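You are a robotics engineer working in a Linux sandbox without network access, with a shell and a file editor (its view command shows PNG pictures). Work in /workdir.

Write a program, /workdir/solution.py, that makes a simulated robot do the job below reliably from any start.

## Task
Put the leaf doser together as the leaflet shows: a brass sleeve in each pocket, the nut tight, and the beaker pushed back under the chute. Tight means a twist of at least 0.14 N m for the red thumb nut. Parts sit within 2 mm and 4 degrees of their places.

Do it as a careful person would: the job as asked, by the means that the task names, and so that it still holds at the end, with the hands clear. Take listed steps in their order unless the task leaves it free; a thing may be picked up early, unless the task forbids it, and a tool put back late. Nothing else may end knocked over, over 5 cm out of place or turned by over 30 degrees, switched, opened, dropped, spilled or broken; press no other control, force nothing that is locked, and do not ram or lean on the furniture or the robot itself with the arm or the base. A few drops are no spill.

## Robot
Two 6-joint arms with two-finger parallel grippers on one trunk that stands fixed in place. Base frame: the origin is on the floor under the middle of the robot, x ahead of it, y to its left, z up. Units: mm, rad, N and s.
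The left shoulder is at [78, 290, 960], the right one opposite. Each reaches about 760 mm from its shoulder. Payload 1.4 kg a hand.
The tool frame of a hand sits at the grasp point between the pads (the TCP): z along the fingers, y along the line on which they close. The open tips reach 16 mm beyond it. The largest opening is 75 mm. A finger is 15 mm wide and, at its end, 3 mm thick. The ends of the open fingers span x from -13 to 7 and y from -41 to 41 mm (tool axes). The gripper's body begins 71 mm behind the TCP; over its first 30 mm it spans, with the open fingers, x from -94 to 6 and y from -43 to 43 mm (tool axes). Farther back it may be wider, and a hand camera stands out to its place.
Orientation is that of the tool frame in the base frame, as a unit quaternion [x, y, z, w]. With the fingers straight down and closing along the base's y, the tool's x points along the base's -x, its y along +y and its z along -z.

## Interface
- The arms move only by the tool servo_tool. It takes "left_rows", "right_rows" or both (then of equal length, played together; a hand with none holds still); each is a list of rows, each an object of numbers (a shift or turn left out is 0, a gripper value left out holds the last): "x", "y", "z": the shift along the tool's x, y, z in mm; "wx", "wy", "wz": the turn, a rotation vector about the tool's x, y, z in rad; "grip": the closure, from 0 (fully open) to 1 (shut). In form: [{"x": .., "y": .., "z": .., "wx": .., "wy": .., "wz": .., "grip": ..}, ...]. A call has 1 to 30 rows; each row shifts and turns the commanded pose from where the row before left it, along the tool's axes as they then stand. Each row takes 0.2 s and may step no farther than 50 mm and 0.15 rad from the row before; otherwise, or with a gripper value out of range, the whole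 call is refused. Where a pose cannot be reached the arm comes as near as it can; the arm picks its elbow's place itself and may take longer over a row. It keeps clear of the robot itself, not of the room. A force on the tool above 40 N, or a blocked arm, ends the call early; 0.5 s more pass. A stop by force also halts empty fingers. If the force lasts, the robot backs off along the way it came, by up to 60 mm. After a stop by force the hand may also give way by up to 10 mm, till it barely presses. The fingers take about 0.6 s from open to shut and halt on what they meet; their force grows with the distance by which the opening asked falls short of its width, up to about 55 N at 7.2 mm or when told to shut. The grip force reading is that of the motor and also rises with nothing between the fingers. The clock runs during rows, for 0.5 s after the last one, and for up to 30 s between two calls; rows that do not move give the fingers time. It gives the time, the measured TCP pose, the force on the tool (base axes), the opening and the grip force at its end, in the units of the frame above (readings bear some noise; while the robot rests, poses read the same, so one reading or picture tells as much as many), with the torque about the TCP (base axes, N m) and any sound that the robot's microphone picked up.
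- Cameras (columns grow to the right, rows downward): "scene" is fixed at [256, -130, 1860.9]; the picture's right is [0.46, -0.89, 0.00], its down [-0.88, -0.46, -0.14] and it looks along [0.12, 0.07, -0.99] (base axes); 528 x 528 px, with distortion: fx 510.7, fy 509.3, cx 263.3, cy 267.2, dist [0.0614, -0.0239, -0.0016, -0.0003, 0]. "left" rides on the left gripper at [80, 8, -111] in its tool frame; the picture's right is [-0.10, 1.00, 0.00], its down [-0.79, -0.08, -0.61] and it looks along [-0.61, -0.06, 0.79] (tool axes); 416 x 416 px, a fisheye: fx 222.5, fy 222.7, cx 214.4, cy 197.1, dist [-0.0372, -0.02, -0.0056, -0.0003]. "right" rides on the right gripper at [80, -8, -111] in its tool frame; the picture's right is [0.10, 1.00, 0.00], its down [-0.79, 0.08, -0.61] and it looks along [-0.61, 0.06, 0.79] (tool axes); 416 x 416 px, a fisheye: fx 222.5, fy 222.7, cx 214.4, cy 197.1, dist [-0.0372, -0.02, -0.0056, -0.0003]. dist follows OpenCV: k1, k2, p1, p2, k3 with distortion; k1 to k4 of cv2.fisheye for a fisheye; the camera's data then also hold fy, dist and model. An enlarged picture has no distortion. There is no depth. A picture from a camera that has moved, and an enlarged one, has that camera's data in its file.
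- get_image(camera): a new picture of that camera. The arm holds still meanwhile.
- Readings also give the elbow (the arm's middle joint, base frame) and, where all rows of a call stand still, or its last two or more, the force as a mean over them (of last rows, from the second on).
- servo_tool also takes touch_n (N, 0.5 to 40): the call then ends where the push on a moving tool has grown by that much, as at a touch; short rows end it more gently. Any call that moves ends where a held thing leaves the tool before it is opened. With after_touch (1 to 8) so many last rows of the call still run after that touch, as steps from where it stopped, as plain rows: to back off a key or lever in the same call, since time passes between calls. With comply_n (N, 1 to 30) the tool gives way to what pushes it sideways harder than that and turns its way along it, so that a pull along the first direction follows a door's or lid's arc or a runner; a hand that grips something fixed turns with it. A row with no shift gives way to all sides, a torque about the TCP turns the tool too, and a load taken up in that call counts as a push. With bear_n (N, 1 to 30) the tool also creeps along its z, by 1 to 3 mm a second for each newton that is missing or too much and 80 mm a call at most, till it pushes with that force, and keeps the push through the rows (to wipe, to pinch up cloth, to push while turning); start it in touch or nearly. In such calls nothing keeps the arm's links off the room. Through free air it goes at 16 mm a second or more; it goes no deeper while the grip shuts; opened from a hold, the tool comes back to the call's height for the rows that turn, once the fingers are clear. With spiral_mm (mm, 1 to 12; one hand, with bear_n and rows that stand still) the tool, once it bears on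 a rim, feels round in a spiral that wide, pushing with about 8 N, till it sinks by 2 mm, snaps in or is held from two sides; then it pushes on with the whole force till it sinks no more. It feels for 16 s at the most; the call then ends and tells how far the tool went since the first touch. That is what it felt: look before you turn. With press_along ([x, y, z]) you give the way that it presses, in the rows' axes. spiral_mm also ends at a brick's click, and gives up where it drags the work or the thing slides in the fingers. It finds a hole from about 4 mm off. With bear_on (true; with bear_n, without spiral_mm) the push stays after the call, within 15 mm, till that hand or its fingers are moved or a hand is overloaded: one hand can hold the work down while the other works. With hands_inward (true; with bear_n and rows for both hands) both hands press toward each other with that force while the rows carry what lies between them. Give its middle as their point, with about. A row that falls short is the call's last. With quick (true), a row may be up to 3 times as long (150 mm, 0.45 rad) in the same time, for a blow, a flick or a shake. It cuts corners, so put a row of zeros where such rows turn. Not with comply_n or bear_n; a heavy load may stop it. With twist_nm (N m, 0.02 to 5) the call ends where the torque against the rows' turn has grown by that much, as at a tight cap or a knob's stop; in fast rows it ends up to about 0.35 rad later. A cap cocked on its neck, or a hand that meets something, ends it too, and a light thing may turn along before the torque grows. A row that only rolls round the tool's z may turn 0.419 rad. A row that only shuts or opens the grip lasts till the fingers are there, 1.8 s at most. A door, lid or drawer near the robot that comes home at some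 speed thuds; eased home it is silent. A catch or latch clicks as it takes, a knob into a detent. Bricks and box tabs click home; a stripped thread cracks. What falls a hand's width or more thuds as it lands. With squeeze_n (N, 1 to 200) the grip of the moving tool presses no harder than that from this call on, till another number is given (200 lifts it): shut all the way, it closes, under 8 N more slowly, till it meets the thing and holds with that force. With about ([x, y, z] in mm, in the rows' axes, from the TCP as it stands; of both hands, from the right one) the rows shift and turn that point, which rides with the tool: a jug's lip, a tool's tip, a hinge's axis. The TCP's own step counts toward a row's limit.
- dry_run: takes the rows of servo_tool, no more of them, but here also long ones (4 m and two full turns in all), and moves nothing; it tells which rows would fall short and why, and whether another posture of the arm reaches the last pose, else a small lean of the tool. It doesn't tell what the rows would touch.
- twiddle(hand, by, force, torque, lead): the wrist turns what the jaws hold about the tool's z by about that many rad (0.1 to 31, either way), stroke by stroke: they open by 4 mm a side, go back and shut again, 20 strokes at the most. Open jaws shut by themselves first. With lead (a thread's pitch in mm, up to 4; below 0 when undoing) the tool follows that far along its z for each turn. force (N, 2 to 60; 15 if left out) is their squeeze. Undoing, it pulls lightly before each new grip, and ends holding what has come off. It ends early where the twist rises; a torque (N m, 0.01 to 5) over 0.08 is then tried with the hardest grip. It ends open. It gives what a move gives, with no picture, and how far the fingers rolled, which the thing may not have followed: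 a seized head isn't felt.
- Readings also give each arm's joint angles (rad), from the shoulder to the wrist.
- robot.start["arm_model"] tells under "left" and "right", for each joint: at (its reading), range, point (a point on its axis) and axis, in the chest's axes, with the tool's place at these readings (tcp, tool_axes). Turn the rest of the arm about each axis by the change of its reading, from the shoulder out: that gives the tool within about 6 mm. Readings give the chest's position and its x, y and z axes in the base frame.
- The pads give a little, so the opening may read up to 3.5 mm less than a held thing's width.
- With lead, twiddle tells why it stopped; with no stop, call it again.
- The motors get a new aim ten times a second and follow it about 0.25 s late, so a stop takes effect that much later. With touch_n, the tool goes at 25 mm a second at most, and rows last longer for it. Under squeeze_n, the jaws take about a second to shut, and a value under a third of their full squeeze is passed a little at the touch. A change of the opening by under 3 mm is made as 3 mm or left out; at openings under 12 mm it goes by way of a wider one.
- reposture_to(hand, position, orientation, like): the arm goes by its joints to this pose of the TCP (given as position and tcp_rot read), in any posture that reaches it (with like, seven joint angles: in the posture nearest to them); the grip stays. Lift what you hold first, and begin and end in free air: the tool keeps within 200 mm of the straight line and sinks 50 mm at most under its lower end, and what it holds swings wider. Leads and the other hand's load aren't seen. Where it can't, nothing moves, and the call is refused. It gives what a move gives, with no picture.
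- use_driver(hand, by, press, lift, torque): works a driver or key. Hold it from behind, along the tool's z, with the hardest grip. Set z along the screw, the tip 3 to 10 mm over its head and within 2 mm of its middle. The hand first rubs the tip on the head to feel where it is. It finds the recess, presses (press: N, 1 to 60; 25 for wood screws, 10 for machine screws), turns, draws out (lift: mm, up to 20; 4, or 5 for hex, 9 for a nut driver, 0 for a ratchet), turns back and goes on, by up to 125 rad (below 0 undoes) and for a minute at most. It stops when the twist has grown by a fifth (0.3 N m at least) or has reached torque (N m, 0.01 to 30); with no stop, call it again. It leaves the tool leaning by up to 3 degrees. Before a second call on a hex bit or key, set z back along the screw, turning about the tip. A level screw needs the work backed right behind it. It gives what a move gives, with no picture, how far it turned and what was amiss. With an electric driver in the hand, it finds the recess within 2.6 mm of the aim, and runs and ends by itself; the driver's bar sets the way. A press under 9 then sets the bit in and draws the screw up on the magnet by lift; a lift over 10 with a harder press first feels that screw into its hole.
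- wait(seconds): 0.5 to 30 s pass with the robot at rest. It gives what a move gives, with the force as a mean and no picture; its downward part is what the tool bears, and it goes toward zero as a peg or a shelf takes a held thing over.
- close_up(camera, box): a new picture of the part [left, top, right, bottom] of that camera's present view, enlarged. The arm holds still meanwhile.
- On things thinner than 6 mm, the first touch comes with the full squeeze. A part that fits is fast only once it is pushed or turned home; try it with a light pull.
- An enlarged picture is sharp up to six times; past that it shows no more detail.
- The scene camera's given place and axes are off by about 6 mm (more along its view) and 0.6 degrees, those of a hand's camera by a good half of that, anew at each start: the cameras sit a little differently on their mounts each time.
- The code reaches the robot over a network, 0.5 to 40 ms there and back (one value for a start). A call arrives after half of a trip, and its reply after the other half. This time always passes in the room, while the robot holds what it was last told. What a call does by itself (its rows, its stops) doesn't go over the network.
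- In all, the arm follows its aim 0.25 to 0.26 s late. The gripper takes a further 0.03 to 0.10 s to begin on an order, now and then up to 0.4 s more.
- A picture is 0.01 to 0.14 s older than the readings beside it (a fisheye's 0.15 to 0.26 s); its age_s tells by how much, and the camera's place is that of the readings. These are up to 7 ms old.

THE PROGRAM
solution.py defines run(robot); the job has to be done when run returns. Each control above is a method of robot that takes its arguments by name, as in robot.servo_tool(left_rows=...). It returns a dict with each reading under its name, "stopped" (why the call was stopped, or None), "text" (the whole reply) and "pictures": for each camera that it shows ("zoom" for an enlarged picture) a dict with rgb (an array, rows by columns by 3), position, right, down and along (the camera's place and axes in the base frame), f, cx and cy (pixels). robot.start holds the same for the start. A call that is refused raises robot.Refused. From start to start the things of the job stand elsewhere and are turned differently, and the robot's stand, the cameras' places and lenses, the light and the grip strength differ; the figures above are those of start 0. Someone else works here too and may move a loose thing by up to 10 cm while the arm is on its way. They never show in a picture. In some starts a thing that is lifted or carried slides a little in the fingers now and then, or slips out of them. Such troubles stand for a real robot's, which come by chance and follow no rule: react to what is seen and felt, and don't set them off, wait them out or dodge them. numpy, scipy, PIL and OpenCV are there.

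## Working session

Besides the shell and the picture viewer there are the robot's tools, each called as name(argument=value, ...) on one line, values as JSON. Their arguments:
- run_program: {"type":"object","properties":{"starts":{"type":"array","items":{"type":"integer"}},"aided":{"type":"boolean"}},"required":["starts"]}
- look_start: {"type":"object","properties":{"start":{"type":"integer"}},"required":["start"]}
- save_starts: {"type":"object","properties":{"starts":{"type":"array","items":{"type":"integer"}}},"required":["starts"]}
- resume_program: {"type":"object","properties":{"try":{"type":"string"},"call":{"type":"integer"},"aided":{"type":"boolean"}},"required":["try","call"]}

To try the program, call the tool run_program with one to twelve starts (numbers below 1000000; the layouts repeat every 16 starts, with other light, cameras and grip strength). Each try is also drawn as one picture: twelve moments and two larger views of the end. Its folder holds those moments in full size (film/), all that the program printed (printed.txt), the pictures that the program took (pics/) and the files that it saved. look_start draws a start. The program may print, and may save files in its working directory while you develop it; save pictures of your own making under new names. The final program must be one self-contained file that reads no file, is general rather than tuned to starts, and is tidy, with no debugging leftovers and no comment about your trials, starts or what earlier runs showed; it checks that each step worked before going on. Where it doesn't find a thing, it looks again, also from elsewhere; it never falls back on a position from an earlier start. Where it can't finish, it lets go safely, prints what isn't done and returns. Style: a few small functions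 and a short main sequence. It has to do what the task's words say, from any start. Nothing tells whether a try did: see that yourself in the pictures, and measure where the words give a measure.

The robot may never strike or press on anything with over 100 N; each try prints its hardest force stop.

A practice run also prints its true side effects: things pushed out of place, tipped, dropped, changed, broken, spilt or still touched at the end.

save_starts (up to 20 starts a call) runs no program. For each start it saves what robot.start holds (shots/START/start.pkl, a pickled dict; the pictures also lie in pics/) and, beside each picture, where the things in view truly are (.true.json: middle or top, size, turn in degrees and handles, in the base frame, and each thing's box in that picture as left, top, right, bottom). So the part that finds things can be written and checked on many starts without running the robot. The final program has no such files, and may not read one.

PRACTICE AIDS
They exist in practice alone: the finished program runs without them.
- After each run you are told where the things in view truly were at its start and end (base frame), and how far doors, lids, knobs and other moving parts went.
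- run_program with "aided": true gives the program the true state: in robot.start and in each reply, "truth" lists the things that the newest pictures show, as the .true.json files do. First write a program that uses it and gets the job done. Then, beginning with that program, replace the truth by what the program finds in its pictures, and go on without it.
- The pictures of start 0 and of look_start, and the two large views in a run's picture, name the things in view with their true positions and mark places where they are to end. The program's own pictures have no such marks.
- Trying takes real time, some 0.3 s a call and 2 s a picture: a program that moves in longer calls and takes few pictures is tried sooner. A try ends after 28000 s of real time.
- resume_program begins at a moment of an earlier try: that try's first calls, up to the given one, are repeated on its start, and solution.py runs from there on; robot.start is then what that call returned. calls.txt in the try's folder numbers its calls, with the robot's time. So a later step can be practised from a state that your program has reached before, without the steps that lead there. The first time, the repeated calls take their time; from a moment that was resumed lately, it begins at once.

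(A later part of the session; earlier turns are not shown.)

```bash
cd /workdir; cat src/a_geometry.py src/b_shapes.py src/c_vision.py
```

```text
"""Puts the leaf doser together.

Things are found by fitting their outlines to pictures, grasps are planned
against a model of the bench, and the hand cameras guide every fit.
Lengths are in mm, angles in rad, poses are 4 x 4 matrices in the base frame.
"""
from contextlib import contextmanager, suppress
from functools import cached_property
from itertools import product

import cv2
import numpy as np
from numpy.linalg import inv, norm
from scipy.spatial import ConvexHull
from scipy.spatial.transform import Rotation

X, Y, Z = 0, 1, 2
TURN = 2 * np.pi


class Trouble(Exception):
    """A step did not work, but may at another try."""


class Hopeless(Exception):
    """Another try would not help."""


# ---------------------------------------------------------------- geometry

def shift(x=0, y=0, z=0):
    T = np.tile(np.eye(4), np.broadcast(x, y, z).shape + (1, 1))
    T[..., X, 3], T[..., Y, 3], T[..., Z, 3] = x, y, z
    return T


def spin(axis, angle):
    i, j = (axis + 1) % 3, (axis + 2) % 3
    T = np.tile(np.eye(4), np.shape(angle) + (1, 1))
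    T[..., i, i] = T[..., j, j] = np.cos(angle)
    T[..., i, j], T[..., j, i] = -np.sin(angle), np.sin(angle)
    return T


def step(six):
    """The pose made of a shift and a rotation vector."""
    T = shift(*six[:3])
    T[:3, :3] = Rotation.from_rotvec(six[3:]).as_matrix()
    return T


def between(A, B):
    """The step from pose A to pose B, in the axes of A."""
    T = inv(A) @ B
    return np.r_[T[:3, 3], Rotation.from_matrix(T[:3, :3]).as_rotvec()]


def carry(T, points):
    return np.atleast_2d(points) @ np.swapaxes(T[..., :3, :3], -1, -2) + T[..., None, :3, 3]


def angles(count):
    return np.arange(count) * TURN / count


def tilt(T):
    return np.arccos(np.clip(T[Z, Z], -1, 1))


def swing(a, b):
    """The smallest rotation that turns direction a into direction b."""
    axis = np.cross(a, b)
    return step(np.r_[0, 0, 0, axis * np.arctan2(norm(axis), np.dot(a, b)) / (norm(axis) + 1e-12)])


def spread(*sigmas):
    return np.diag(np.square(sigmas, dtype=float))


# -------------------------------------------------------------- kinematics

SIDES = {'left': 1, 'right': -1}
LIMITS = np.array([[-2.58, -1.535, 0.4, -1.535, -1.535, -2.059], [2.58, 2.059, 3.054, 1.535, 1.535, 2.059]])
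AXES = (Z, Y, Y, Y, Z, X)
UPPER, FORE, CRANK, WRIST = 264., 245., 60., 74.1
TOOL = spin(Y, TURN / 4) @ shift(44, 0, 166.3)


def links(side, q):
    """The frames of the six joints and of the tool."""
    offsets = (shift(60, 300 * side, 960), shift(20), shift(z=UPPER) @ spin(Y, -TURN / 4),
               shift(FORE, 0, CRANK), shift(WRIST), np.eye(4))
    frames = [np.eye(4)]
    for offset, axis, angle in zip(offsets, AXES, np.moveaxis(q, -1, 0)):
        frames.append(frames[-1] @ offset @ spin(axis, angle))
    return frames[1:] + [frames[-1] @ TOOL]


def solve(side, T):
    """The joint angles for tool poses; NaN where the arm is too short."""
    W = shift(-60, -300 * side, -960) @ T @ inv(TOOL)
    q0 = np.arctan2(W[..., Y, 3], W[..., X, 3])
    W = spin(Z, -q0) @ W
    bend = np.arctan2(-W[..., Z, X], W[..., X, X])
    out, up = W[..., X, 3] - 20 - WRIST * np.cos(bend), W[..., Z, 3] + WRIST * np.sin(bend)
    fore = np.hypot(FORE, CRANK)
    cosine = (out ** 2 + up ** 2 - UPPER ** 2 - fore ** 2) / (2 * UPPER * fore)
    elbow = np.arccos(np.where(abs(cosine) < 1, cosine, np.nan))
    q1 = np.arctan2(out, up) - np.arctan2(fore * np.sin(elbow), UPPER + fore * cosine)
    q2 = elbow + np.arctan2(CRANK, FORE)
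    return np.stack([q0, q1, q2, bend - q1 - q2 + TURN / 4, np.arcsin(np.clip(W[..., Y, X], -1, 1)),
                     np.arctan2(-W[..., Y, Z], W[..., Y, Y])], -1)


def slack(q):
    """How far the joints are from their limits; the elbow's way to a straight arm counts little."""
    return np.nan_to_num(np.minimum((q - LIMITS[0]) / (1, 1, 3, 1, 1, 1), LIMITS[1] - q), nan=-1).min(-1)


def weight_torques(side, q):
    """About what the arm's own weight puts on each joint, in N m."""
    frames = links(side, q)
    at = [frame[..., :3, 3] for frame in frames]
    masses = ((1, 1.3, (at[1] + at[2]) / 2), (2, 1.0, (at[2] + at[3]) / 2), (3, 0.45, (at[3] + at[4]) / 2),
              (5, 1.0, (at[4] + at[6]) / 2))
    return np.stack([sum(mass * (np.cross(centre - at[j], (0, 0, -9.81e-3)) * frames[j][..., :3, axis]).sum(-1)
                         for link, mass, centre in masses if link >= j) for j, axis in enumerate(AXES)], -1)
# ------------------------------------------------------------------ shapes

class Shape:
    """A rigid thing of turned walls and convex blocks: what shows of it, what it hides, how near it is."""

    def __init__(self, spacing=1.5):
        self.spacing = spacing
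        self.points, self.tangents, self.skin = np.zeros((0, 3)), np.zeros((0, 3)), np.zeros((0, 3))
        self.walls, self.holes, self.blocks, self.solids = [], [], [], []

    @cached_property
    def middle(self):
        return (self.points.min(0) + self.points.max(0)) / 2

    @cached_property
    def radius(self):
        return norm(self.points - self.middle, axis=1).max()

    def curve(self, points, tangents):
        self.points, self.tangents = np.vstack([self.points, points]), np.vstack([self.tangents, tangents])
        return self

    def ring(self, r, z, at=(0, 0), arc=(0, TURN)):
        a = np.linspace(*arc, int(r * (arc[1] - arc[0]) / self.spacing) + 6, endpoint=False)
        return self.curve(np.c_[at[X] + r * np.cos(a), at[Y] + r * np.sin(a), 0 * a + z],
                          np.c_[-np.sin(a), np.cos(a), 0 * a])

    def line(self, *corners):
        for a, b in zip(corners, corners[1:]):
            self.curve(*self.straight(np.array(a, float), np.array(b, float)))
        return self

    def straight(self, a, b):
        count = int(norm(b - a) / self.spacing) + 1
        return a + np.outer((np.arange(count) + .5) / count, b - a), np.tile((b - a) / norm(b - a), (count, 1))

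    def wall(self, a, b, at=(0, 0)):
        """The surface of revolution between two (r, z) corners, with points strewn over it."""
        k = np.arange(int((a[0] + b[0]) * norm(np.subtract(a, b)) / (8 * self.spacing ** 2)))
        r, z = (a + np.outer((k + .5) / max(len(k), 1), np.subtract(b, a))).T
        self.skin = np.vstack([self.skin, np.c_[at[X] + r * np.cos(2.4 * k), at[Y] + r * np.sin(2.4 * k), z]])
        self.walls += [(*at, *a, *b)] if a[0] or b[0] else []

    def lathe(self, profile, at=(0, 0), smooth=()):
        """A turned body from its closed (r, z) profile; the corners listed as smooth show no edge."""
        for a, b in zip(profile, profile[1:] + profile[:1]):
            self.wall(a, b, at)
        for i, (r, z) in enumerate(profile):
            if r and i not in smooth:
                self.ring(r, z, at)
        return self.solid(profile, at)

    def solid(self, profile, at=(0, 0)):
        corners = np.array(profile + [(-r, z) for r, z in profile[::-1]])
        low, size = corners[:, 1].min(), np.ptp(corners, axis=0) + 20
        inside = np.zeros((int(size[1] * 2), int(size[0] * 2)), np.uint8)
        for half in np.split(corners, 2):
            cv2.fillPoly(inside, [np.round((half + (size[0] // 2, 10 - low)) * 2).astype(np.int32)], 1)
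        depth, gap = (cv2.distanceTransform(mask, cv2.DIST_L2, 0) / 2 for mask in (inside, 1 - inside))
        self.solids.append((np.array([*at, low - 10]), (gap - depth)[:, int(size[0] // 2) * 2:]))
        return self

    def bore(self, profile, at):
        self.holes.append((*at, *profile[-1]))
        self.holes.append((*at, *profile[0]))
        self.walls += [(*at, *a, *b) for a, b in zip(profile, profile[1:])]
        for r, z in profile:
            self.ring(r, z, at)
        return self

    def block(self, corners):
        self.blocks.append(np.unique(ConvexHull(corners).equations.round(6), axis=0))
        return self

    def box(self, xs, ys, zs, T=np.eye(4), posts=False):
        outline = [(xs[0], ys[0]), (xs[1], ys[0]), (xs[1], ys[1]), (xs[0], ys[1]), (xs[0], ys[0])]
        low, high = (carry(T, [(*corner, z) for corner in outline]) for z in zs)
        for corners in list(zip(low, high))[:4] if posts else [high]:
            self.line(*corners)
        return self.block(np.vstack([low, high]))

    def plate(self, r, zs):
        """A disc drawn out to an ear, with edges at the given heights."""
        a = np.arccos((r - 14) / PIN)
        c, s = np.cos(a), np.sin(a)
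        for z in zs:
            self.ring(r, z, arc=(a, TURN - a)).ring(14, z, (PIN, 0), (-a, a))
            for side in (1, -1):
                self.line((r * c, side * r * s, z), (PIN + 14 * c, side * 14 * s, z))
        low, high = zs[0], zs[-1]
        self.lathe([(0, low), (r, low), (r, high), (0, high)], smooth=(1, 2))
        ear = ((r - 8, 30), (PIN + 14 * c, 14 * s), (PIN + 14, 4))
        return self.block([(x, side * y, z) for x, y in ear for side in (1, -1) for z in (low, high)])

    def edges(self, eye):
        """Points and tangents of the edges and of the silhouette as seen from the eye."""
        found = [(self.points, self.tangents)]
        for x, y, r0, z0, r1, z1 in self.walls:
            if abs(z1 - z0) > 1.4:
                cosine = (r0 + (r1 - r0) * (eye[Z] - z0) / (z1 - z0)) / (np.hypot(eye[X] - x, eye[Y] - y) + 1e-9)
                for a in (np.arccos(cosine), -np.arccos(cosine)) if abs(cosine) < 1 else ():
                    a += np.arctan2(eye[Y] - y, eye[X] - x)
                    found.append(self.straight(*(np.array([x + r * np.cos(a), y + r * np.sin(a), z])
                                                 for r, z in ((r0, z0), (r1, z1)))))
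        return (np.vstack(column) for column in zip(*found))

    @np.errstate(all='ignore')
    def hides(self, points, eye):
        rays = (eye - points) / norm(eye - points, axis=1, keepdims=True)
        hidden = np.zeros(len(points), bool)
        for x, y, r0, z0, r1, z1 in self.walls:
            flat = points[:, :2] - (x, y)
            if z0 == z1:
                t = (z0 - points[:, Z]) / rays[:, Z]
                hit = flat + t[:, None] * rays[:, :2]
                r = np.hypot(*hit.T)
                face = (t > 0.3) & (r > min(r0, r1)) & (r < max(r0, r1))
                for hx, hy, hr, hz in self.holes:
                    face &= hz != z0 or np.hypot(*(hit + (x - hx, y - hy)).T) > hr
                hidden |= face
                continue
            slope = (r1 - r0) / (z1 - z0)
            r, rate = r0 + slope * (points[:, Z] - z0), slope * rays[:, Z]
            a, b = (rays[:, :2] ** 2).sum(1) - rate ** 2, (flat * rays[:, :2]).sum(1) - r * rate
            root = np.sqrt(b * b - a * ((flat ** 2).sum(1) - r * r))
            for t in ((root - b) / a, (-root - b) / a):
                z = points[:, Z] + t * rays[:, Z]
                hidden |= (t > 0.3) & (z > min(z0, z1)) & (z < max(z0, z1))
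        for planes in self.blocks:
            rate = rays @ planes[:, :3].T + 1e-12
            t = -(points @ planes[:, :3].T + planes[:, 3]) / rate
            hidden |= np.where(rate > 0, t, 1e9).min(1) > np.where(rate < 0, t, 0).max(1).clip(0) + 0.3
        return hidden

    def distance(self, points):
        nearest = np.full(points.shape[:-1], 1e3)
        for origin, grid in self.solids:
            r, z = np.hypot(points[..., X] - origin[X], points[..., Y] - origin[Y]), points[..., Z] - origin[Z]
            i, j = (2 * z).round().clip(0, len(grid) - 1), (2 * r).round().clip(0, grid.shape[1] - 1)
            beyond = np.hypot(z - i / 2, r - j / 2)
            nearest = np.minimum(nearest, grid[i.astype(int), j.astype(int)] + (beyond - 0.4).clip(0) * 0.9)
        for planes in self.blocks:
            nearest = np.minimum(nearest, (points @ planes[:, :3].T + planes[:, 3]).max(-1))
        return nearest


# Measures of the doser, from the point where its spindle's axis meets the board.
PIN, PITCH_CIRCLE, BASE_TOP, DECK_TOP, BOARD, BOARD_TOP = 73, 40, 14, 112, 10, 740
BASE_X, BASE_Y, BOARD_X, BOARD_Y = (-114.8, 89.8), (-74.8, 74.8), (-123, 117.5), (-360, 360)
TABLE_X, TABLE_Y = (-172.5, 620), (-670, 630)
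POCKETS = spin(Z, angles(5)) @ shift(PITCH_CIRCLE)
FINGER = np.array([(6.6, 14.7, -29.5), (6.3, 7.7, -12), (5.6, 3.1, 15.7), (5.6, 0, 15.7), (-5, 0, 14.3),
                   (-18.3, 0.2, 0.5), (-48.9, 2.15, -34.5), (6.9, 1.7, -29.5), (7, 30, -65), (7, 3, -65), (-65, 3, -65)])


def make_stand():
    stand = Shape(2).plate(63, (100, 107, DECK_TOP))
    stand.bore([(18.6, DECK_TOP), (18.6, 107), (14.8, 107), (14.8, 100)], (-PITCH_CIRCLE, 0))
    stand.lathe([(0, DECK_TOP), (6, DECK_TOP), (6, 153.5), (4.7, 155), (3.8, 155), (3.8, 165.5), (2.9, 167), (0, 167)],
                smooth=(2, 4, 5))
    stand.lathe([(0, DECK_TOP), (9, DECK_TOP), (9, 142.4), (5, 142.4), (5, 155), (2, 160), (0, 160)], (PIN, 0), (4,))
    stand.box(BASE_X, BASE_Y, (0, BASE_TOP - 2.2)).box((30.4, 65.6), (-17, 17), (BASE_TOP, 100), posts=True)
    for a in (-.87, 0, .87):
        stand.box((22.5, 26.5), (-10.5, 10.5), (BASE_TOP, 23.5), shift(-PITCH_CIRCLE) @ spin(Z, a))
    return stand


def make_rings():
    rings = Shape(2).lathe([(14.7, 0), (20.6, 0), (20.6, 16), (14.7, 16)], (-77.5, 135))
    return rings.lathe([(15.7, 0), (21.6, 0), (21.6, 20), (15.7, 20)], (47.5, -290))


def make_wheel():
    wheel = Shape().lathe([(6.45, 0), (59.7, 0), (59.7, 30), (12, 30), (12, 41), (11, 42), (6.45, 42)], smooth=(4,))
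    for pocket in POCKETS:
        wheel.bore([(15.45, 30), (15.45, 0)], pocket[:2, 3])
    return wheel


def make_cover():
    cover = Shape().plate(62, (0, 12)).bore([(12.5, 12), (12.5, 0)], (0, 0)).bore([(5.6, 12), (5.6, 0)], (PIN, 0))
    return cover.lathe([(16.6, 12), (20, 12), (20, 28), (16.6, 28)], (PITCH_CIRCLE, 0))


def make_leaflet():
    return Shape(6).box((-206, 206), (0, 304), (-3, 0), spin(Z, -TURN / 4) @ spin(X, 1.05)).block(
        [(x, y, z) for x, z in ((4, 0), (190, 0), (150, 255)) for y in (-206, 206)])


def make_fingers(gap):
    fingers = Shape(1)
    for side in (1, -1):
        corners = (FINGER + (0, gap / 2, 0)) * (1, side, 1)
        fingers.line(*corners[:7]).block(corners[1:8]).block(corners[[0, 1, 6, 7, 8, 9, 10]])
    return fingers


def make_hand(side):
    """Spheres round hand and camera, margins included: x, y, z, radius, and the shift in y for each mm of gap."""
    finger = Shape(7).line(*FINGER[[8, 0, 1, 2, 4, 5]], (-94, 3, -71)).line(*FINGER[[3, 7, 9]]).line(*FINGER[[0, 6]]).points
    spheres = [(x, way * y, z, 1 + max(0, -z / 15), way / 2) for x, y, z in [*finger, *FINGER] for way in (1, -1)]
    spheres += [(x, y, z, 13, 0) for x in (-86, -58, -30, -2) for y in (-35, 0, 35) for z in (-79, -95)]
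    spheres += [(-44, 0, z, 40, 0) for z in (-115, -140, -166)] + [(x, 0, -135, 18, 0) for x in (5, 30, 55)]
    return np.array(spheres + [(89, 8 * side, -123, 29, 0)])


def make_body():
    """The room that the robot keeps free round its trunk and shoulders."""
    body = Shape(50).box((-200, 157), (-520, 520), (0, 852)).box((-200, 80), (-130, 130), (850, 1500))
    for side in SIDES.values():
        body.solid([(0, 850), (70, 850), (70, 1015), (0, 1015)], (60, 300 * side))
    return body


def union(*shapes):
    whole = Shape(shapes[0].spacing)
    for shape in shapes:
        whole.curve(shape.points, shape.tangents)
        whole.walls, whole.holes = whole.walls + shape.walls, whole.holes + shape.holes
        whole.blocks, whole.solids = whole.blocks + shape.blocks, whole.solids + shape.solids
    return whole


SHAPES = {
    'stand': make_stand(),
    'board': Shape(6).box(BOARD_X, BOARD_Y, (-BOARD, 0)),
    'rings': make_rings(),
    'table': Shape(20).box(TABLE_X, TABLE_Y, (-BOARD - 30, -BOARD)),
    'wall': Shape(50).box((-600, 900), (-750, -655), (-100, 900), posts=True),
    'leaflet': make_leaflet(),
    'chute': Shape(1).lathe([(9.3, 0), (11.3, 0), (14.2, 8), (14.2, 34), (18, 34), (18, 39), (12.3, 39), (12.3, 8)],
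                            smooth=(2, 7)),
    'wheel': make_wheel(),
    'sleeve': Shape(1).lathe([(12.3, 0), (14, 0), (14.9, 2.5), (14.9, 27.5), (14, 30), (12.3, 30)], smooth=(2, 3)),
    'cover': make_cover(),
    'nut': Shape(1).lathe([(4, 0), (15, 0), (15, 3), (8.8, 3), (8.8, 19), (15.2, 19), (15.2, 31), (4, 32)]),
    'hopper': Shape(2).lathe([(12.5, 0), (14.4, 0), (15.7, 3), (15.7, 36.5), (40, 73), (40, 115), (38.4, 115),
                              (38.4, 73.5), (12.5, 37)], smooth=(2, 3, 4, 7, 8)),
    'lid': Shape().lathe([(0, 0), (34.4, 0), (36.7, 2.5), (36.7, 7.1), (41, 7.1), (41, 9.5), (40, 10.7), (9, 10.7),
                          (9, 26.2), (7.7, 28), (0, 28)], smooth=(2, 5, 8)),
    'beaker': Shape(1).lathe([(0, 0), (21.5, 0), (21.5, 42), (19.9, 42), (19.9, 2), (0, 2)]),
}
SHAPES['stand and board'] = union(SHAPES['stand'], SHAPES['board'], SHAPES['rings'])
# ------------------------------------------------------------------ vision

RANDOM = np.random.default_rng(0)
TONES = np.sqrt(np.arange(256, dtype=np.float32) / 255 + 0.02)
GREY_AND_HUES = np.array([(1 / 3, 1 / 3, 1 / 3), (1.5, -1.5, 0), (0.6, 0.6, -1.2)])


def camera_pose(picture):
    T = shift(*picture['position'])
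    T[:3, :3] = Rotation.from_matrix(np.c_[picture['right'], picture['down'], picture['along']]).as_matrix()
    return T


def raw_pixels(lens, points):
    """Where points in a camera's frame lie in its plain, distorted picture."""
    K = np.array([[lens['f'], 0, lens['cx']], [0, lens['fy'], lens['cy']], [0, 0, 1.]])
    model = cv2.fisheye if lens['model'] == 'fisheye' else cv2
    points = np.c_[points[:, :2], points[:, Z].clip(1)]
    return model.projectPoints(points[None], np.zeros(3), np.zeros(3), K, np.array(lens['dist'], float))[0].reshape(-1, 2)


class View:
    """An enlarged picture and its gradients."""

    def __init__(self, picture):
        self.rgb, self.f = np.asarray(picture['rgb'], np.uint8), picture['f']
        self.centre, self.size = np.array([picture['cx'], picture['cy']]), np.array(self.rgb.shape[1::-1])
        channels = cv2.transform(cv2.GaussianBlur(cv2.LUT(self.rgb, TONES), (0, 0), 1), GREY_AND_HUES)
        self.gx, self.gy = (cv2.Sobel(channels, cv2.CV_32F, dx, 1 - dx, scale=1 / 8) for dx in (1, 0))
        self.maps = {}

    def pixels(self, points):
        return self.f * points[:, :2] / points[:, 2:].clip(1) + self.centre

    def shows(self, points):
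        u = self.pixels(points)
        return (points[:, Z] > 15) & (u > 3).all(1) & (u < self.size - 4).all(1)

    def edge_maps(self, cell):
        """Coarse maps of edge strength, one for each of twelve directions."""
        if cell not in self.maps:
            xx, xy, yy = (np.einsum('ijk,ijk->ij', a, b) for a, b in ((self.gx,) * 2, (self.gx, self.gy), (self.gy,) * 2))
            maps = []
            for c, s in zip(np.cos(angles(24)[:12]).tolist(), np.sin(angles(24)[:12]).tolist()):
                across = abs(c * c * xx + 2 * c * s * xy + s * s * yy)
                strength = (np.sqrt(across) - 2 * np.sqrt(abs(xx + yy - across)) - 0.002).clip(0)
                strength = cv2.dilate(strength / (strength + 0.008), np.ones((cell | 1, cell | 1), np.uint8))
                maps.append(cv2.GaussianBlur(strength, (0, 0), 0.6 * cell)[::cell, ::cell].copy())
            self.maps[cell] = np.array(maps) - 0.7 * cv2.GaussianBlur(np.mean(maps, 0), (0, 0), 3)
        return self.maps[cell]

    def peaks(self, u, normals, span):
        """Offsets and strengths of the four best edges along each normal."""
        offsets = np.arange(-span, span + .1, 0.5)
        at = (u[:, None] + normals[:, None] * offsets[:, None]).astype(np.float32)
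        gx, gy = (cv2.remap(g, at, None, cv2.INTER_LINEAR) for g in (self.gx, self.gy))
        nx, ny = normals.T[..., None, None]
        across, along = norm(gx * nx + gy * ny, axis=2), norm(gx * ny - gy * nx, axis=2)
        a, b, c = across[:, :-2], across[:, 1:-1], across[:, 2:]
        strength = (b - 1.5 * along[:, 1:-1] - 0.002).clip(0) * ((b > a) & (b >= c))
        exact = offsets[1:-1] + np.clip(0.25 * (a - c) / np.minimum(a - 2 * b + c, -1e-9), -1, 1)
        best = np.argsort(-strength, 1)[:, :4]
        exact, strength = np.take_along_axis(exact, best, 1), np.take_along_axis(strength, best, 1)
        return exact, strength / (strength + 0.01)


def mosaic(whole, tiles):
    """One picture, as sharp as the tiles, of the part of the whole picture that they cover."""
    f = np.median([tile['f'] for tile in tiles])
    boxes = np.array([(np.array([(0, 0), tile['rgb'].shape[1::-1]]) - (tile['cx'], tile['cy'])) * f / tile['f']
                      for tile in tiles])
    centre, size = -boxes.min((0, 1)), tuple(np.ptp(boxes, axis=(0, 1)).astype(int))

    def warp(picture, image):
        k = f / picture['f']
        corner = centre - k * np.array([picture['cx'], picture['cy']])
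        return cv2.warpAffine(np.asarray(image, np.uint8), np.c_[k * np.eye(2), corner], size)
    rgb = warp(whole, whole['rgb'])
    for tile in tiles:
        covered = warp(tile, np.full(tile['rgb'].shape[:2], 255)) == 255
        part = warp(tile, tile['rgb'])[covered]
        rgb[covered] = (part * np.median((rgb[covered][::9] + 1.) / (part[::9] + 1.)) + 0.5).clip(0, 255)
    return dict(rgb=rgb, f=f, cx=centre[X], cy=centre[Y])


def outline(view, shape, C, covers=(), most=400):
    """The edge samples that show of a shape at pose C in the camera: points, pixels, normals."""
    points, tangents = shape.edges(inv(C)[:3, 3])
    k = np.flatnonzero(view.shows(carry(C, points)))
    k = k[::len(k) // (2 * most) + 1]
    for other, T in [(shape, C), *covers]:
        k = k[~other.hides(carry(inv(T) @ C, points[k]), inv(T)[:3, 3])]
    u = view.pixels(carry(C, points[k]))
    along = view.pixels(carry(C, points[k] + 0.1 * tangents[k])) - u
    length = norm(along, axis=1) + 1e-9
    even = np.flatnonzero(np.diff(np.floor(np.cumsum(np.minimum(1, length * 12 * C[Z, 3] / view.f))), prepend=0))
    even = even[np.unique(u[even] // 2.5 @ (1, 4096), return_index=True)[1]]
    return points[k][even], u[even], (along[:, ::-1] * (-1, 1) / length[:, None])[even]


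def agreement(view, shape, C, covers):
    """The share of the outline that the picture bears out, with weight on its weakest direction."""
    _, u, normals = outline(view, shape, C, covers)
    if len(u) < 10:
        return 0
    offsets, strengths = view.peaks(u, normals, 3)
    support = (strengths * np.exp(-0.5 * (offsets / 1.2) ** 2)).max(1)
    ways = (normals @ [np.cos(angles(16)[:8]), np.sin(angles(16)[:8])]) ** 4
    return (support.sum() / (len(u) + 10) + (support @ ways / (ways.sum(0) + 4)).min()) / 2


def skin_pixels(view, shape, C, covers=(), most=60):
    points = carry(C, shape.skin[::len(shape.skin) // (2 * most) + 1])
    points = points[view.shows(points)]
    for other, T in [(shape, C), *covers]:
        points = points[~other.hides(carry(inv(T), points), inv(T)[:3, 3])]
    return view.pixels(points)


def gather(maps, u, cell, half):
    """The sum of each map at its pixel, for all shifts of up to half cells."""
    total = np.zeros((2 * half + 1, 2 * half + 1), np.float32)
    for grid, (x, y) in zip(maps, (np.round(u / cell).astype(int) - half).tolist()):
        window = grid[max(y, 0):y + 2 * half + 1, max(x, 0):x + 2 * half + 1]
        total[max(-y, 0):, max(-x, 0):][:len(window), :window.shape[1]] += window
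    return total


def slide(view, shape, C, reach, cell, covers=(), colour=None):
    """Shifts the outline by up to reach pixels: the best score, and the ray to the shape's middle there."""
    _, u, normals = outline(view, shape, C, covers, 160)
    half, maps = int(reach / cell) + 1, view.edge_maps(cell)
    ways = np.round(np.arctan2(normals[:, Y], normals[:, X]) / np.pi * 12).astype(int) % 12
    scores = gather([maps[way] for way in ways], u, cell, half) / (len(u) + 10)
    if colour is not None:
        u = skin_pixels(view, shape, C, covers, 30)
        scores *= np.minimum(1, 2 * gather([colour[::cell, ::cell]] * len(u), u, cell, half) / (len(u) + 1))
    ray = carry(C, shape.middle)[0]
    offset = np.array(np.unravel_index(scores.argmax(), scores.shape)[::-1]) - half
    return scores.max(), ray + np.r_[offset * cell * ray[Z] / view.f, 0]


def refine(views, shape, C, prior, info, covers, stages=((12, 30), (6, 12), (4, 1))):
    """Draws a pose onto the edges near it: the pose, what the pictures tell of it, and its score."""
    for span, starts in stages:
        rows = []
        for view in views:
            points, u, normals = outline(view, shape, C, covers)
            if len(u) > 5:
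                depth = carry(C, points)[:, 2:]
                pull = np.c_[normals * view.f, ((view.centre - u) * normals).sum(1)] / depth @ C[:3, :3]
                rows.append((np.c_[pull, np.cross(points, pull)], *view.peaks(u, normals, span)))
        if not rows:
            return C, 0 * info, 0
        J, offsets, strengths = (np.vstack(column) for column in zip(*rows))
        error, squares = between(prior, C), (J[:, :, None] * J[:, None]).reshape(-1, 36)
        x = RANDOM.normal(size=(starts, 6)) @ np.linalg.cholesky(inv(J.T @ J / len(J) * (7 / span) ** 2 + info)).T
        x[0] = 0
        for sigma in np.r_[np.geomspace(span / 4, 0.9, 7), [0.9] * 3]:
            support = strengths * np.exp(-0.5 * ((offsets - (x @ J.T)[..., None]) / sigma) ** 2)
            weights = 1 / (support.sum(2) + 0.3) / (8 * sigma ** 2)
            H = (weights * support.sum(2) @ squares).reshape(-1, 6, 6)
            x = np.linalg.solve(H + info, (weights * (support * offsets).sum(2) @ J - info @ error)[..., None])[..., 0]
        scores = support.max(2).sum(1) / (len(J) + 10)
        best = np.argmax(scores - 0.004 * ((x + error) @ info * (x + error)).sum(1))
        C = C @ step(x[best])
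    return C, H[best], scores[best]


def fit(views, shape, prior, doubt, covers=()):
    """The pose in the camera that suits the pictures and a prior with the covariance doubt."""
    info, root = inv(doubt), np.linalg.cholesky(doubt)
    guesses = [prior @ step(root @ x) for x in RANDOM.normal(size=(14, 6))]
    reach = 4 * np.std([views[0].pixels(carry(C, shape.middle))[0] for C in guesses], axis=0).max()
    starts = [prior]
    if reach > 12:
        slid = [(*slide(views[0], shape, C, min(reach, 200), 3 if reach < 70 else 5, covers), C)
                for C in [prior] + guesses]
        starts += [swing(carry(C, shape.middle)[0], ray) @ C for _, ray, C in sorted(slid, key=lambda s: -s[0])[:3]]
    fits = [refine(views, shape, C, prior, info, covers) for C in starts]
    return max(fits, key=lambda one: one[2] - 0.004 * between(prior, one[0]) @ info @ between(prior, one[0]))
```

```bash
cd /workdir; cat src/d_world.py src/e_arm.py
```

```text
# ------------------------------------------------------------- the bench

# Hue (degrees), saturation and value of each part, once the board is balanced to BOARD_COLOUR.
BOARD_COLOUR = np.array([130, 96, 74])
COLOURS = {
    'lid': ((200, 245), (.25, 1), (.1, 9)), 'wheel': ((-60, 300), (0, .36), (.6, 9)),
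    'cover': ((-60, 300), (0, .2), (.25, 1.5)), 'nut': ((-15, 11), (.45, 1), (.1, 9)),
    'beaker': ((33, 55), (.52, 1), (.2, 9)), 'hopper': ((-60, 300), (0, .42), (0, 9)),
    'chute': ((9, 26), (.55, 1), (.08, 9)), 'sleeve': ((23, 42), (.56, 1), (.08, 9)),
}
TOPS, GREY = ('table', 'board'), ('wheel', 'cover', 'hopper')
ROOFS = {'wheel': 142, 'cover': 154.4}
FAIR = 0.36
COUNTS = dict.fromkeys(COLOURS, 1) | {'sleeve': len(POCKETS)}
# The two (r, z) corners on which a part lies when it has fallen over.
FLANKS = {'sleeve': ((14.9, 0), (14.9, 30)), 'chute': ((14.2, 8), (16, 34)), 'nut': ((15, 0), (15.2, 31)),
          'hopper': ((15.7, 3), (40, 73)), 'beaker': ((21.5, 0), (21.5, 42))}


def lying(kind):
    (r0, z0), (r1, z1) = FLANKS[kind]
    T = spin(Y, np.arctan2(z1 - z0, r1 - r0)) @ shift(-r0, 0, -z0)
    return shift(-carry(T, SHAPES[kind].middle)[0, X]) @ T


def end_for_end(kind):
    return shift(z=2 * SHAPES[kind].middle[Z]) @ spin(X, np.pi)


def rests(kind):
    """The ways in which a part may rest on a level top."""
    yaws = {'wheel': angles(30)[:6], 'cover': angles(36)}.get(kind, [0])
    found = list(spin(Z, yaws) @ shift(-SHAPES[kind].middle[X]))
    if kind in FLANKS:
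        found += list(spin(Z, angles(24)[:12 if kind == 'sleeve' else 24]) @ lying(kind))
        found += [end_for_end(kind)] * (kind != 'sleeve')
    return found


class Thing:
    def __init__(self, kind, pose):
        self.kind, self.shape, self.pose = kind, SHAPES[kind], pose
        self.seat, self.mounted, self.seen = None, False, True

    @property
    def middle(self):
        return carry(self.pose, self.shape.middle)[0]

    def doubt(self, across, up, lean, yaw):
        """A covariance in the thing's own axes, from sigmas in the room's axes about its middle."""
        R = self.pose[:3, :3].T
        A = np.block([[R, np.cross(np.eye(3), self.shape.middle) @ R], [0 * R, R]])
        return A @ spread(across, across, up, lean, lean, yaw) @ A.T

    @property
    def points(self):
        return carry(self.pose, self.shape.points)

    def distance(self, points):
        return self.shape.distance(carry(inv(self.pose), points))


class Sight:
    """An enlarged picture, where it was taken from, and what stands in front of the bench in it."""

    def __init__(self, view, camera, covers=(), slop=0):
        self.view, self.camera, self.covers = view, camera, list(covers)
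        self.doubt = spread(*[slop] * 3, *[slop / 300] * 3)

    def covered_by(self, things, target):
        """The shapes, with their poses in the camera, that may hide some of the target."""
        def in_front(thing):
            a, b = thing.middle - self.camera[:3, 3], target.middle - self.camera[:3, 3]
            aside = norm(a - b * np.clip(a @ b / (b @ b), 0, 1))
            return thing.kind not in (*TOPS, 'rings', 'wall') and aside < thing.shape.radius + target.shape.radius
        return self.covers + [(thing.shape, inv(self.camera) @ thing.pose) for thing in things
                              if thing is not target and thing.kind not in target.kind and in_front(thing)]

    def colours(self, board):
        points = carry(inv(self.camera) @ board.pose, [
            (x, y, 0) for x in range(-110, 110, 15) for y in range(-350, 350, 15) if abs(y) > 90])
        x, y = self.view.pixels(points[self.view.shows(points)]).astype(int).T
        gain = BOARD_COLOUR / np.median(self.view.rgb[y, x] + 1., 0) if len(x) > 20 else 1.2
        hsv = cv2.cvtColor(cv2.GaussianBlur(self.view.rgb * np.float32(gain / 255), (0, 0), 1), cv2.COLOR_RGB2HSV)
        hsv[..., 0] = (hsv[..., 0] + 60) % 360 - 60
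        return hsv


class Bench:
    """The table with all that is known to be on it."""

    def __init__(self, pose):
        self.pose = pose
        self.stand, self.board, self.table = (Thing(kind, pose) for kind in ('stand', 'board', 'table'))
        self.fixtures = [self.stand, self.board, self.table, Thing('rings', pose), Thing('wall', pose)]
        self.parts = []

    def things(self, but=None):
        return [thing for thing in self.fixtures + self.parts if thing is not but]

    def all(self, kind):
        return [part for part in self.parts if part.kind == kind]

    def loose(self, kind):
        return [part for part in self.all(kind) if not part.mounted]

    def missing(self):
        return [kind for kind in COUNTS if len(self.all(kind)) < COUNTS[kind]]

    def level(self, points):
        """The height of the top below each point."""
        x, y, z = carry(inv(self.pose), points).T
        roof = max([DECK_TOP] + [ROOFS.get(part.kind, 0) for part in self.parts if part.mounted])

        def over(xs, ys):
            return (x > xs[0]) & (x < xs[1]) & (y > ys[0]) & (y < ys[1])
        return BOARD_TOP + np.select([(np.hypot(x, y) < 62) & (z > roof - 12), over(BASE_X, BASE_Y), over(BOARD_X, BOARD_Y),
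                                      over(TABLE_X, TABLE_Y)], [roof, BASE_TOP, 0, -BOARD], -BOARD - 0.5)

    def footing(self, part):
        """The heights of the tops on which a part may bear."""
        points = part.points
        feet = points[points[:, Z] < points[:, Z].min() + (10 if tilt(part.pose) < 1 else 3)][::4]
        return np.unique([self.level(feet + (x, y, 0)) for x in (-2, 2) for y in (-2, 2)])

    def doubt(self, part, across):
        flat = len(self.footing(part)) == 1 and not 0.04 < tilt(part.pose) < 1
        return part.doubt(across, *((0.7, 0.005 if tilt(part.pose) < 1 else 0.05) if flat else (5, 0.15)), 0.12)

    def spots(self, spacing, on_doser=False):
        points = [(x, y, 0) for x in np.arange(TABLE_X[0] + 20, 330, spacing)
                  for y in np.arange(TABLE_Y[0] + 60, TABLE_Y[1] - 30, spacing)]
        points = carry(self.pose, points + on_doser * list(product((-25, 25), (-25, 25), [200])))
        return np.c_[points[:, :2], self.level(points)]

    def candidates(self, sight, kind, mask, spots):
        """Rough poses at which edges and colour speak for the part, the best first."""
        view, camera, shape, found = sight.view, sight.camera, SHAPES[kind], []
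        for spot in spots:
            ray = carry(inv(camera), spot + (0, 0, shape.middle[Z]))
            scale, (x, y) = view.f / ray[0, Z], view.pixels(ray)[0].astype(int)
            wide = int(scale * (50 + shape.radius / 2))
            if not view.shows(ray)[0] or mask[max(y - wide, 0):y + wide, max(x - wide, 0):x + wide].sum() < 0.3 * (
                    scale * shape.radius) ** 2:
                continue
            for T in shift(*spot) @ rests(kind):
                score, ray = slide(view, shape, inv(camera) @ T, 45 * scale, 3, (), mask)
                ray, middle = camera[:3, :3] @ ray, carry(T, shape.middle)[0]
                lift = self.level(camera[:3, 3] + ray * (middle[Z] - camera[Z, 3]) / ray[Z])[0] - spot[Z]
                found.append((score, shift(*(camera[:3, 3] + ray * (middle[Z] + lift - camera[Z, 3]) / ray[Z]
                                             - middle)) @ T))
        return sorted(found, key=lambda pair: -pair[0])

    def fits_in(self, part):
        """Whether the part is on the table and clear of all else that is known."""
        points = carry(part.pose, part.shape.skin[::5])
        return self.table.distance(np.r_[part.middle[:2], BOARD_TOP - 25])[0] < 8 and all(
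            np.mean(other.distance(points) < 1) < 0.25 and norm(other.middle - part.middle) > 20
            for other in self.things(part) if other.kind not in TOPS)

    def settle(self, part, eye):
        """Moves a part along the line of sight until it bears on the top."""
        ray, points = (part.middle - eye) / norm(part.middle - eye), part.points[::3]

        def misfit(t):
            return abs((points[:, Z] + t * ray[Z] - self.level(points + t * ray)).min()) + 0.05 * abs(t)
        part.pose = shift(*ray * min(np.arange(-25, 25), key=misfit)) @ part.pose

    def judge(self, sight, part, mask):
        """Fits a rough pose to the picture and scores it; a fallen part needs the better evidence."""
        covers = sight.covered_by(self.things(), part)
        for _ in range(2):
            C = fit([sight.view], part.shape, inv(sight.camera) @ part.pose, self.doubt(part, 2) + sight.doubt, covers)[0]
            part.pose = sight.camera @ C
            tops = self.footing(part)
            if len(tops) == 1:
                part.pose = shift(z=tops[0] - part.points[:, Z].min()) @ part.pose
                break
            self.settle(part, sight.camera[:3, 3])
        x, y = skin_pixels(sight.view, part.shape, C, covers).astype(int).T
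        colour = min(1, (3 if part.kind == 'hopper' else 2) * mask[y, x].sum() / (len(x) + 3))
        return agreement(sight.view, part.shape, C, covers) * colour * (0.75 if tilt(part.pose) > 2.2 else 1)

    def in_plain_view(self, sight, part):
        C, covers = inv(sight.camera) @ part.pose, sight.covered_by(self.things(), part)
        return sight.view.shows(carry(C, part.shape.points)).all() and (
            len(skin_pixels(sight.view, part.shape, C, covers)) > 0.7 * len(skin_pixels(sight.view, part.shape, C)))

    def search(self, sight, kind, mask, hints):
        """The parts of a kind that the picture shows and that are not known yet, the surest first."""
        for thing in self.parts + self.fixtures[5:]:
            corners = carry(inv(sight.camera) @ thing.pose, thing.shape.points)
            corners = corners[corners[:, Z] > 15]
            if len(corners) and (kind in GREY or not thing.mounted or thing.kind in (kind, 'chute')):
                cv2.fillConvexPoly(mask, cv2.convexHull(sight.view.pixels(corners).astype(np.int32)), 0)
        judged = [(self.judge(sight, part, mask), part) for part in hints]
        most = len(hints) + 4 + 5 * (COUNTS[kind] - len(self.all(kind)))
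        spots = self.spots(70 if sight.camera[Z, 3] > 1300 else 45, kind not in GREY)
        for rough, T in self.candidates(sight, kind, mask, spots):
            part = Thing(kind, T)
            near = [other for _, other in judged[len(hints):] if norm(other.middle - part.middle) < 15]
            if rough > 0.1 and len(judged) < most and len(near) < 4 and self.fits_in(part):
                if all(norm(other.pose[:3, Z] - T[:3, Z]) > 0.3 or kind in ('wheel', 'cover') for other in near):
                    judged.append((self.judge(sight, part, mask), part))
        self.judged[kind] = judged
        return [part for score, part in sorted(judged, key=lambda pair: -pair[0]) if score > FAIR]

    def update(self, sight, target=None):
        """Checks the loose parts against a picture and adds the missing ones that it shows; the target is sought anew."""
        hsv, added = sight.colours(self.board), []
        self.judged = {}
        for kind in COUNTS:
            mask = cv2.inRange(hsv, *np.array(COLOURS[kind], np.float32).T.copy()) / np.float32(255)
            doubted = [part for part in self.loose(kind) if part is target or (
                self.in_plain_view(sight, part) and self.judge(sight, Thing(kind, part.pose), mask) < FAIR)]
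            self.parts = [part for part in self.parts if part not in doubted]
            if len(self.all(kind)) < COUNTS[kind]:
                found = self.search(sight, kind, mask, [Thing(kind, part.pose) for part in doubted])
                for part in found + [part for part in doubted if part is not target]:
                    if len(self.all(kind)) < COUNTS[kind] and self.fits_in(part):
                        self.parts.append(part)
                        added += [part] * (part in found)
        return added


def locate(sight, shape, poses):
    """Of these poses, each shifted level by up to 150 mm, the one that the picture shows best."""
    scale = sight.view.f / norm(poses[:, :3, 3].mean(0) - sight.camera[:3, 3])

    def tried(T):
        C = inv(sight.camera) @ T
        score, ray = slide(sight.view, shape, C, 150 * scale, max(2, round(4.5 * scale)))
        ray, middle = sight.camera[:3, :3] @ ray, carry(T, shape.middle)[0]
        return score, shift(*(sight.camera[:3, 3] + ray * (middle[Z] - sight.camera[Z, 3]) / ray[Z] - middle)) @ T
    return max(map(tried, poses), key=lambda pair: pair[0])[1]
# ---------------------------------------------------------------- the arms

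READY, PARKED, DUCKED = np.array([(0.2, -0.3, 1.7, 1.2, 0, 0), (1.8, -0.5, 2, 1.4, 0, 0), (2.4, 1, 0.9, 0.1, 0, 0)])
FULL_GAP, BACK_OFF, UP = 75, 42, np.array([0, 0, 1.])
FOREARM, BODY = [(x, 0, CRANK) for x in (120, 180, FORE)], make_body()
# How far the joints trail their aims when they turn down and up, and how much more for each N m of weight.
LAGS, LAG_GROWTH = np.array([[-4, -4, -11, -14, -9, -7], [4, 2, 8, 11, 7, 8]]) / 1000, np.array([0, .0018, 0, 0, 0, 0])
# The readings' errors: offset, give under weight and scale of each joint, then the shifts of shoulder and tool.
ERROR_DOUBT = spread(.015, .035, .05, .035, .03, .03, 0, .002, .005, .01, .01, .006, *[.01] * 6, 12, 12, 3, 2, 2, 3)
ERROR_DRIFT = np.array([.002, .003, .004, .005, .005, .005])
AIM_RESET = 'the commanded pose is now the measured one'
GRASP_DOUBT, SLIDE_DOUBT = spread(2.5, .7, 2.5, .03, .08, .03), spread(6, .7, 6, .03, .12, .03)


class Arm:
    """One arm: its moves, and what it has learned of its own errors."""

    def __init__(self, robot, name, both):
        self.robot, self.name, self.side, self.both = robot, name, SIDES[name], both
        self.lens, self.hand = robot.start['pictures'][name], make_hand(SIDES[name])
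        self.radii = np.r_[self.hand[:, 3], [48] * len(FOREARM)]
        self.note(robot.start)
        self.aim = links(self.side, self.q)[-1]
        self.mount = inv(self.aim) @ camera_pose(self.lens)
        self.errors, self.doubt, self.sag = np.zeros(len(ERROR_DOUBT)), ERROR_DOUBT.copy(), np.zeros(6)
        self.held, self.grasp = None, None

    def mirrored(self, posture):
        return posture * (self.side, 1, 1, 1, 1, 1)

    def note(self, reply):
        """Takes in the readings; a stop by force sets the aims of both arms to where they are."""
        q = np.array(reply[self.name + '_joint angles'])[[0, 1, 3, 4, 5, 6]] - (0, 0, 0, 0, TURN / 4, 0)
        self.q, self.gap = q * (-self.side, 1, 1, 1, self.side, -self.side), reply[self.name + '_finger_gap']
        self.stopped, self.reply = reply.get('stopped'), reply
        if AIM_RESET in (self.stopped or ''):
            self.aim = links(self.side, self.q)[-1]

    def aim_at(self, T):
        """Gives the arm a known aim close by, if it will take it."""
        with suppress(self.robot.Refused):
            self.note(self.robot.reposture_to(
                hand=self.name, position=T[:3, 3].tolist(), like=self.reply[self.name + '_joint angles'],
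                orientation=Rotation.from_matrix(T[:3, :3]).as_quat().tolist()))
            if not self.stopped:
                self.aim = T
                self.note(self.robot.wait(seconds=1))
            return True

    def misreading(self, q, errors):
        return errors[..., :6] + errors[..., 6:12] * weight_torques(self.side, q) + errors[..., 12:18] * (
            q - (0, 0.5, 1.5, 0.6, 0, 0))

    def tool_at(self, q, errors=None):
        """Where the tool truly is at these joint readings."""
        e = self.errors if errors is None else errors
        return shift(*e.T[18:21]) @ links(self.side, q + self.misreading(q, e))[-1] @ shift(*e.T[21:])

    def joints_for(self, T):
        """The joint readings at which the tool is truly at T."""
        q = solve(self.side, shift(*-self.errors[18:21]) @ T @ shift(*-self.errors[21:]))
        return q - self.misreading(q - self.errors[:6], self.errors)

    @property
    def tool(self):
        return self.tool_at(self.q)

    @property
    def camera(self):
        return self.tool @ self.mount

    @property
    def parked(self):
        return self.q[0] * self.side > PARKED[0] - 0.1

    def clearances(self, q, gap, things, load=np.zeros((0, 3))):
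        """For each posture, how far each sphere of hand, forearm and load is from the things and the robot's body."""
        frames = links(self.side, q)
        hand = self.hand[:, :3] + np.multiply.outer(gap, np.outer(self.hand[:, 4], (0, 1, 0)))
        as_read, points = (np.concatenate([carry(tool, hand), carry(frames[2], FOREARM), carry(tool, load)], 1)
                           for tool in (frames[-1], self.tool_at(q)))
        nearest = BODY.distance(as_read)
        for thing in things:
            near = ((points - thing.middle) ** 2).sum(2) < (thing.shape.radius + 90) ** 2
            nearest[near] = np.minimum(nearest[near], thing.distance(points[near]))
        nearest[:, :len(self.radii)] -= self.radii
        return nearest

    def drive(self, aims, gap=None, **options):
        """Plays one row for each set of joint aims; the rows are rounded as the robot rounds them, to keep track of its aim."""
        rows = []
        for T in links(self.side, aims)[-1]:
            six = between(self.aim, T)
            six = np.r_[six[:3].round(1), np.radians(np.degrees(six[3:]).round(2))]
            self.aim = self.aim @ step(six)
            rows.append(dict(zip(('x', 'y', 'z', 'wx', 'wy', 'wz'), six.tolist())))
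        if gap is not None:
            rows[0]['grip'] = round(1 - min(gap / FULL_GAP, 1), 3)
        before, reply = self.q, self.robot.servo_tool(**{self.name + '_rows': rows}, **options)
        for arm in self.both:
            arm.note(reply)
        self.doubt[:6, :6] += np.diag(ERROR_DRIFT ** 2 * (abs(self.q - before) + 0.1))
        if self.stopped or 'out of reach' in reply['text'] and not self.aim_at(self.aim):
            if AIM_RESET not in (self.stopped or ''):
                any(self.aim_at(shift(x, 0, z) @ links(self.side, self.q)[-1]) for x, z in product((0, 12, -12), (8, 25)))
            raise Trouble(reply['stopped'] or 'the arm fell short')

    def follow(self, aims, gap=None, **options):
        """Drives through the aims in steps that a row allows, and comes to rest."""
        aims = np.vstack([solve(self.side, self.aim), aims])
        if not np.isfinite(aims).all():
            raise Trouble('out of reach')
        rows = []
        for a, b in zip(aims, aims[1:]):
            moves = 8 * np.diff(links(self.side, np.linspace(a, b, 9))[-1], axis=0)
            count = max(norm(moves[:, :3, 3], axis=1).max() / 36, norm(moves[:, :3, :3], axis=(1, 2)).max() / 0.18)
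            rows += list(np.linspace(a, b, 2 + int(count))[1:])
        rows = np.array(rows + rows[-1:] * 2)
        for first in range(0, len(rows), 30):
            self.drive(rows[first:first + 30], gap, **options)

    def set_gap(self, gap, **options):
        self.follow([solve(self.side, self.aim)], gap, **options)

    def glide(self, path, **options):
        """Leads the joints along a path, each aim as far ahead as its joint trails; gives what is left to go."""
        lead, aims = solve(self.side, self.aim) - self.q, []
        for last, q, more in zip([self.q, *path], path, LAG_GROWTH * abs(weight_torques(self.side, path))):
            lead = np.clip(lead + 8 * (q - last), self.sag + LAGS[0] - more, self.sag + LAGS[1] + more)
            aims.append(q + lead)
        self.follow(aims, **options)
        return path[-1] - self.q

    def line(self, start, offset):
        """Postures along a straight line, as far as the arm reaches."""
        q = self.joints_for(shift(*np.outer(offset, np.linspace(0, 1, 5 + int(norm(offset) / 12)))) @ start)
        if slack(q[0]) < -0.02:
            raise Trouble('out of reach')
        return q[np.logical_and.accumulate(slack(q) > min(0, slack(q[0]) - 1e-6))]

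    def shift_by(self, offset, **options):
        return self.glide(self.line(self.tool, offset), **options)

    def approach(self, goal, back, free=True):
        """Comes to a tool pose from goal + back after a run-up for every joint, so that their lag is known."""
        q = self.line(goal, back)[::-1]
        if len(q) < 4:
            raise Trouble('out of reach')
        ways = np.where(q[-1] - q[3] > -0.006, 1, -1)
        q[:3] -= np.outer((1, 2 / 3, 1 / 3), ways * (0.016 - (q[3] - q[0]) * ways).clip(0))
        left = self.glide(np.vstack([self.line(self.tool, (goal[:3, 3] + back - self.tool[:3, 3]) * 0.7), q[0], q]))
        if free and norm((self.tool - goal)[:3, 3]) > 10 and norm(self.reply[self.name + '_contact_force']) > 15:
            raise Trouble('something is in the way of the hand')
        self.sag = np.clip(self.sag + free * 0.55 * left.clip(-0.03, 0.03), -0.06, 0.06)

    def grip(self, part, grasp, **options):
        self.set_gap(0, **options)
        self.held, self.grasp, self.sag = part, grasp, np.zeros(6)

    def lift(self):
        """Raises what has been gripped, and learns how far its weight bends the arm."""
        self.sag[1:4] = 0.7 * self.shift_by(BACK_OFF * UP)[1:4]

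    def let_go(self, wider=16):
        self.held, self.sag = None, np.zeros(6)
        self.set_gap(self.gap + wider)

    def travel(self, end, things, gap=None):
        """Goes to a posture by the shortest of several arcs that keeps clear of the things."""
        if not np.isfinite(end).all():
            raise Trouble('out of reach')
        for other in self.both:
            if other is not self and end[0] * self.side < PARKED[0] - 0.1:
                other.park(things)
        load = np.zeros((0, 3)) if self.held is None else carry(self.grasp, self.held.shape.points[::15])
        things = [thing for thing in things if thing is not self.held]

        def cost(corners):
            q = np.vstack([np.linspace(a, b, 2 + int(abs(b - a).max() / 0.04)) for a, b in zip(corners, corners[1:])])
            room = self.clearances(q, max(self.gap, gap or 0), things, load).min(1)
            tight = min(8, room[0], room[-1]) - room.min()
            if tight > 1 and room.min() < 0:
                return np.inf
            return abs(np.diff(q, axis=0)).max(1) @ (1 + ((40 - room[1:]).clip(0) / 12) ** 2) + 5 * tight
        shares = np.array(list(product((0, 0.12, 0.3, 0.55, 1), repeat=2)))[..., None]
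        for scatter in (0, 0.1, 0.2, 0.2, 0.3, 0.3, 0.4, 0.4):
            arcs = np.tile([self.q, self.q, end, end], (len(shares), 1, 1))
            arcs[:, 1:3, 1:4] += shares * (READY[1:4] - arcs[:, 1:3, 1:4])
            arcs[:, 1:3] = np.clip(RANDOM.normal(arcs[:, 1:3], scatter), LIMITS[0] + 0.02, LIMITS[1] - 0.02)
            costs = [cost(arc) for arc in arcs]
            if min(costs) < np.inf:
                return self.follow(arcs[np.argmin(costs), 1:], gap)
        raise Trouble('no free way')

    def park(self, things):
        """Draws the hand in, out of the way of the other arm."""
        if not self.parked:
            self.travel(self.mirrored(PARKED), things)

    def look(self, points, margin=10):
        """An enlarged picture that holds the points, and a margin in mm round them."""
        points = carry(inv(self.camera), points)
        u, size = raw_pixels(self.lens, points), np.array(self.lens['rgb'].shape[1::-1])
        side = np.clip(np.ptp(u, axis=0).max() + 2 * margin * self.lens['f'] / np.median(norm(points, axis=1)), 70, 300)
        corner = np.clip((u.min(0) + u.max(0) - side) / 2, 0, size - side)
        box = np.r_[corner, corner + side].astype(int).tolist()
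        return View(self.robot.close_up(camera=self.name, box=box)['pictures']['zoom'])

    def sight(self, view, slop=3):
        return Sight(view, self.camera, [(make_fingers(self.gap), inv(self.mount))], slop)

    def find_fingers(self):
        """Learns from the open fingers where the camera sits on the hand."""
        fingers, doubt = make_fingers(self.gap), spread(2.5, 2.5, 2.5, .006, .006, .006)
        self.mount = inv(fit([self.look(self.tool[:3, 3], 48)], fingers, inv(self.mount), doubt)[0])

    def measure(self, views, thing, doubt, things, least=0.3):
        """Fits a thing to pictures just taken, and shares the surprise between the thing and the arm's errors."""
        prior, covers = inv(self.camera) @ thing.pose, self.sight(views[0]).covered_by(things, thing)
        nudged = self.tool_at(self.q, self.errors + 1e-4 * np.eye(len(self.errors))) @ self.mount
        A = np.array([between(prior, inv(T) @ thing.pose) for T in nudged]).T * 1e4
        S = A @ self.doubt @ A.T + doubt
        C, H, _ = fit(views, thing.shape, prior, S, covers)
        if agreement(views[0], thing.shape, C, covers) < least:
            return False
        gain = self.doubt @ A.T @ inv(S)
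        self.errors = self.errors + gain @ between(prior, C)
        self.doubt = self.doubt - gain @ (S - inv(inv(S) + H)) @ gain.T
        if thing.kind in COUNTS:
            thing.pose = self.camera @ C
        return True

    def measure_grasp(self, views, things):
        """Finds how the held part lies between the fingers."""
        part, pivot = self.held, self.grasp[:3, :3].T
        part.pose = self.tool @ self.grasp
        prior, covers = inv(self.mount) @ self.grasp, self.sight(views[0]).covered_by(things, part)
        A = np.block([[pivot, np.cross(np.eye(3), carry(inv(self.grasp), PAD)[0]) @ pivot], [0 * pivot, pivot]])
        shown, unhidden = (len(outline(views[0], part.shape, prior, some)[1]) for some in (covers, covers[:1]))
        if self.gap > 1.5 and shown < 0.5 * unhidden:
            return
        fits = []
        for turn, doubt in [(0, GRASP_DOUBT)] + [(turn, SLIDE_DOUBT) for turn in (0, .3, -.3, .6, -.6)]:
            prior = inv(self.mount) @ shift(*PAD) @ spin(Y, turn) @ shift(*-PAD) @ self.grasp
            C = fit(views, part.shape, prior, A @ doubt @ A.T, covers)[0]
            fits.append((agreement(views[0], part.shape, C, covers) - 0.04 * bool(fits) - 0.04 * abs(turn), C))
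            if fits[0][0] > 0.42:
                break
        score, C = max(fits, key=lambda pair: pair[0])
        if score < 0.25 or self.gap < 1.5:
            raise Trouble(f'the {part.kind} is not in the fingers')
        self.grasp, part.pose = self.mount @ C, self.camera @ C
```

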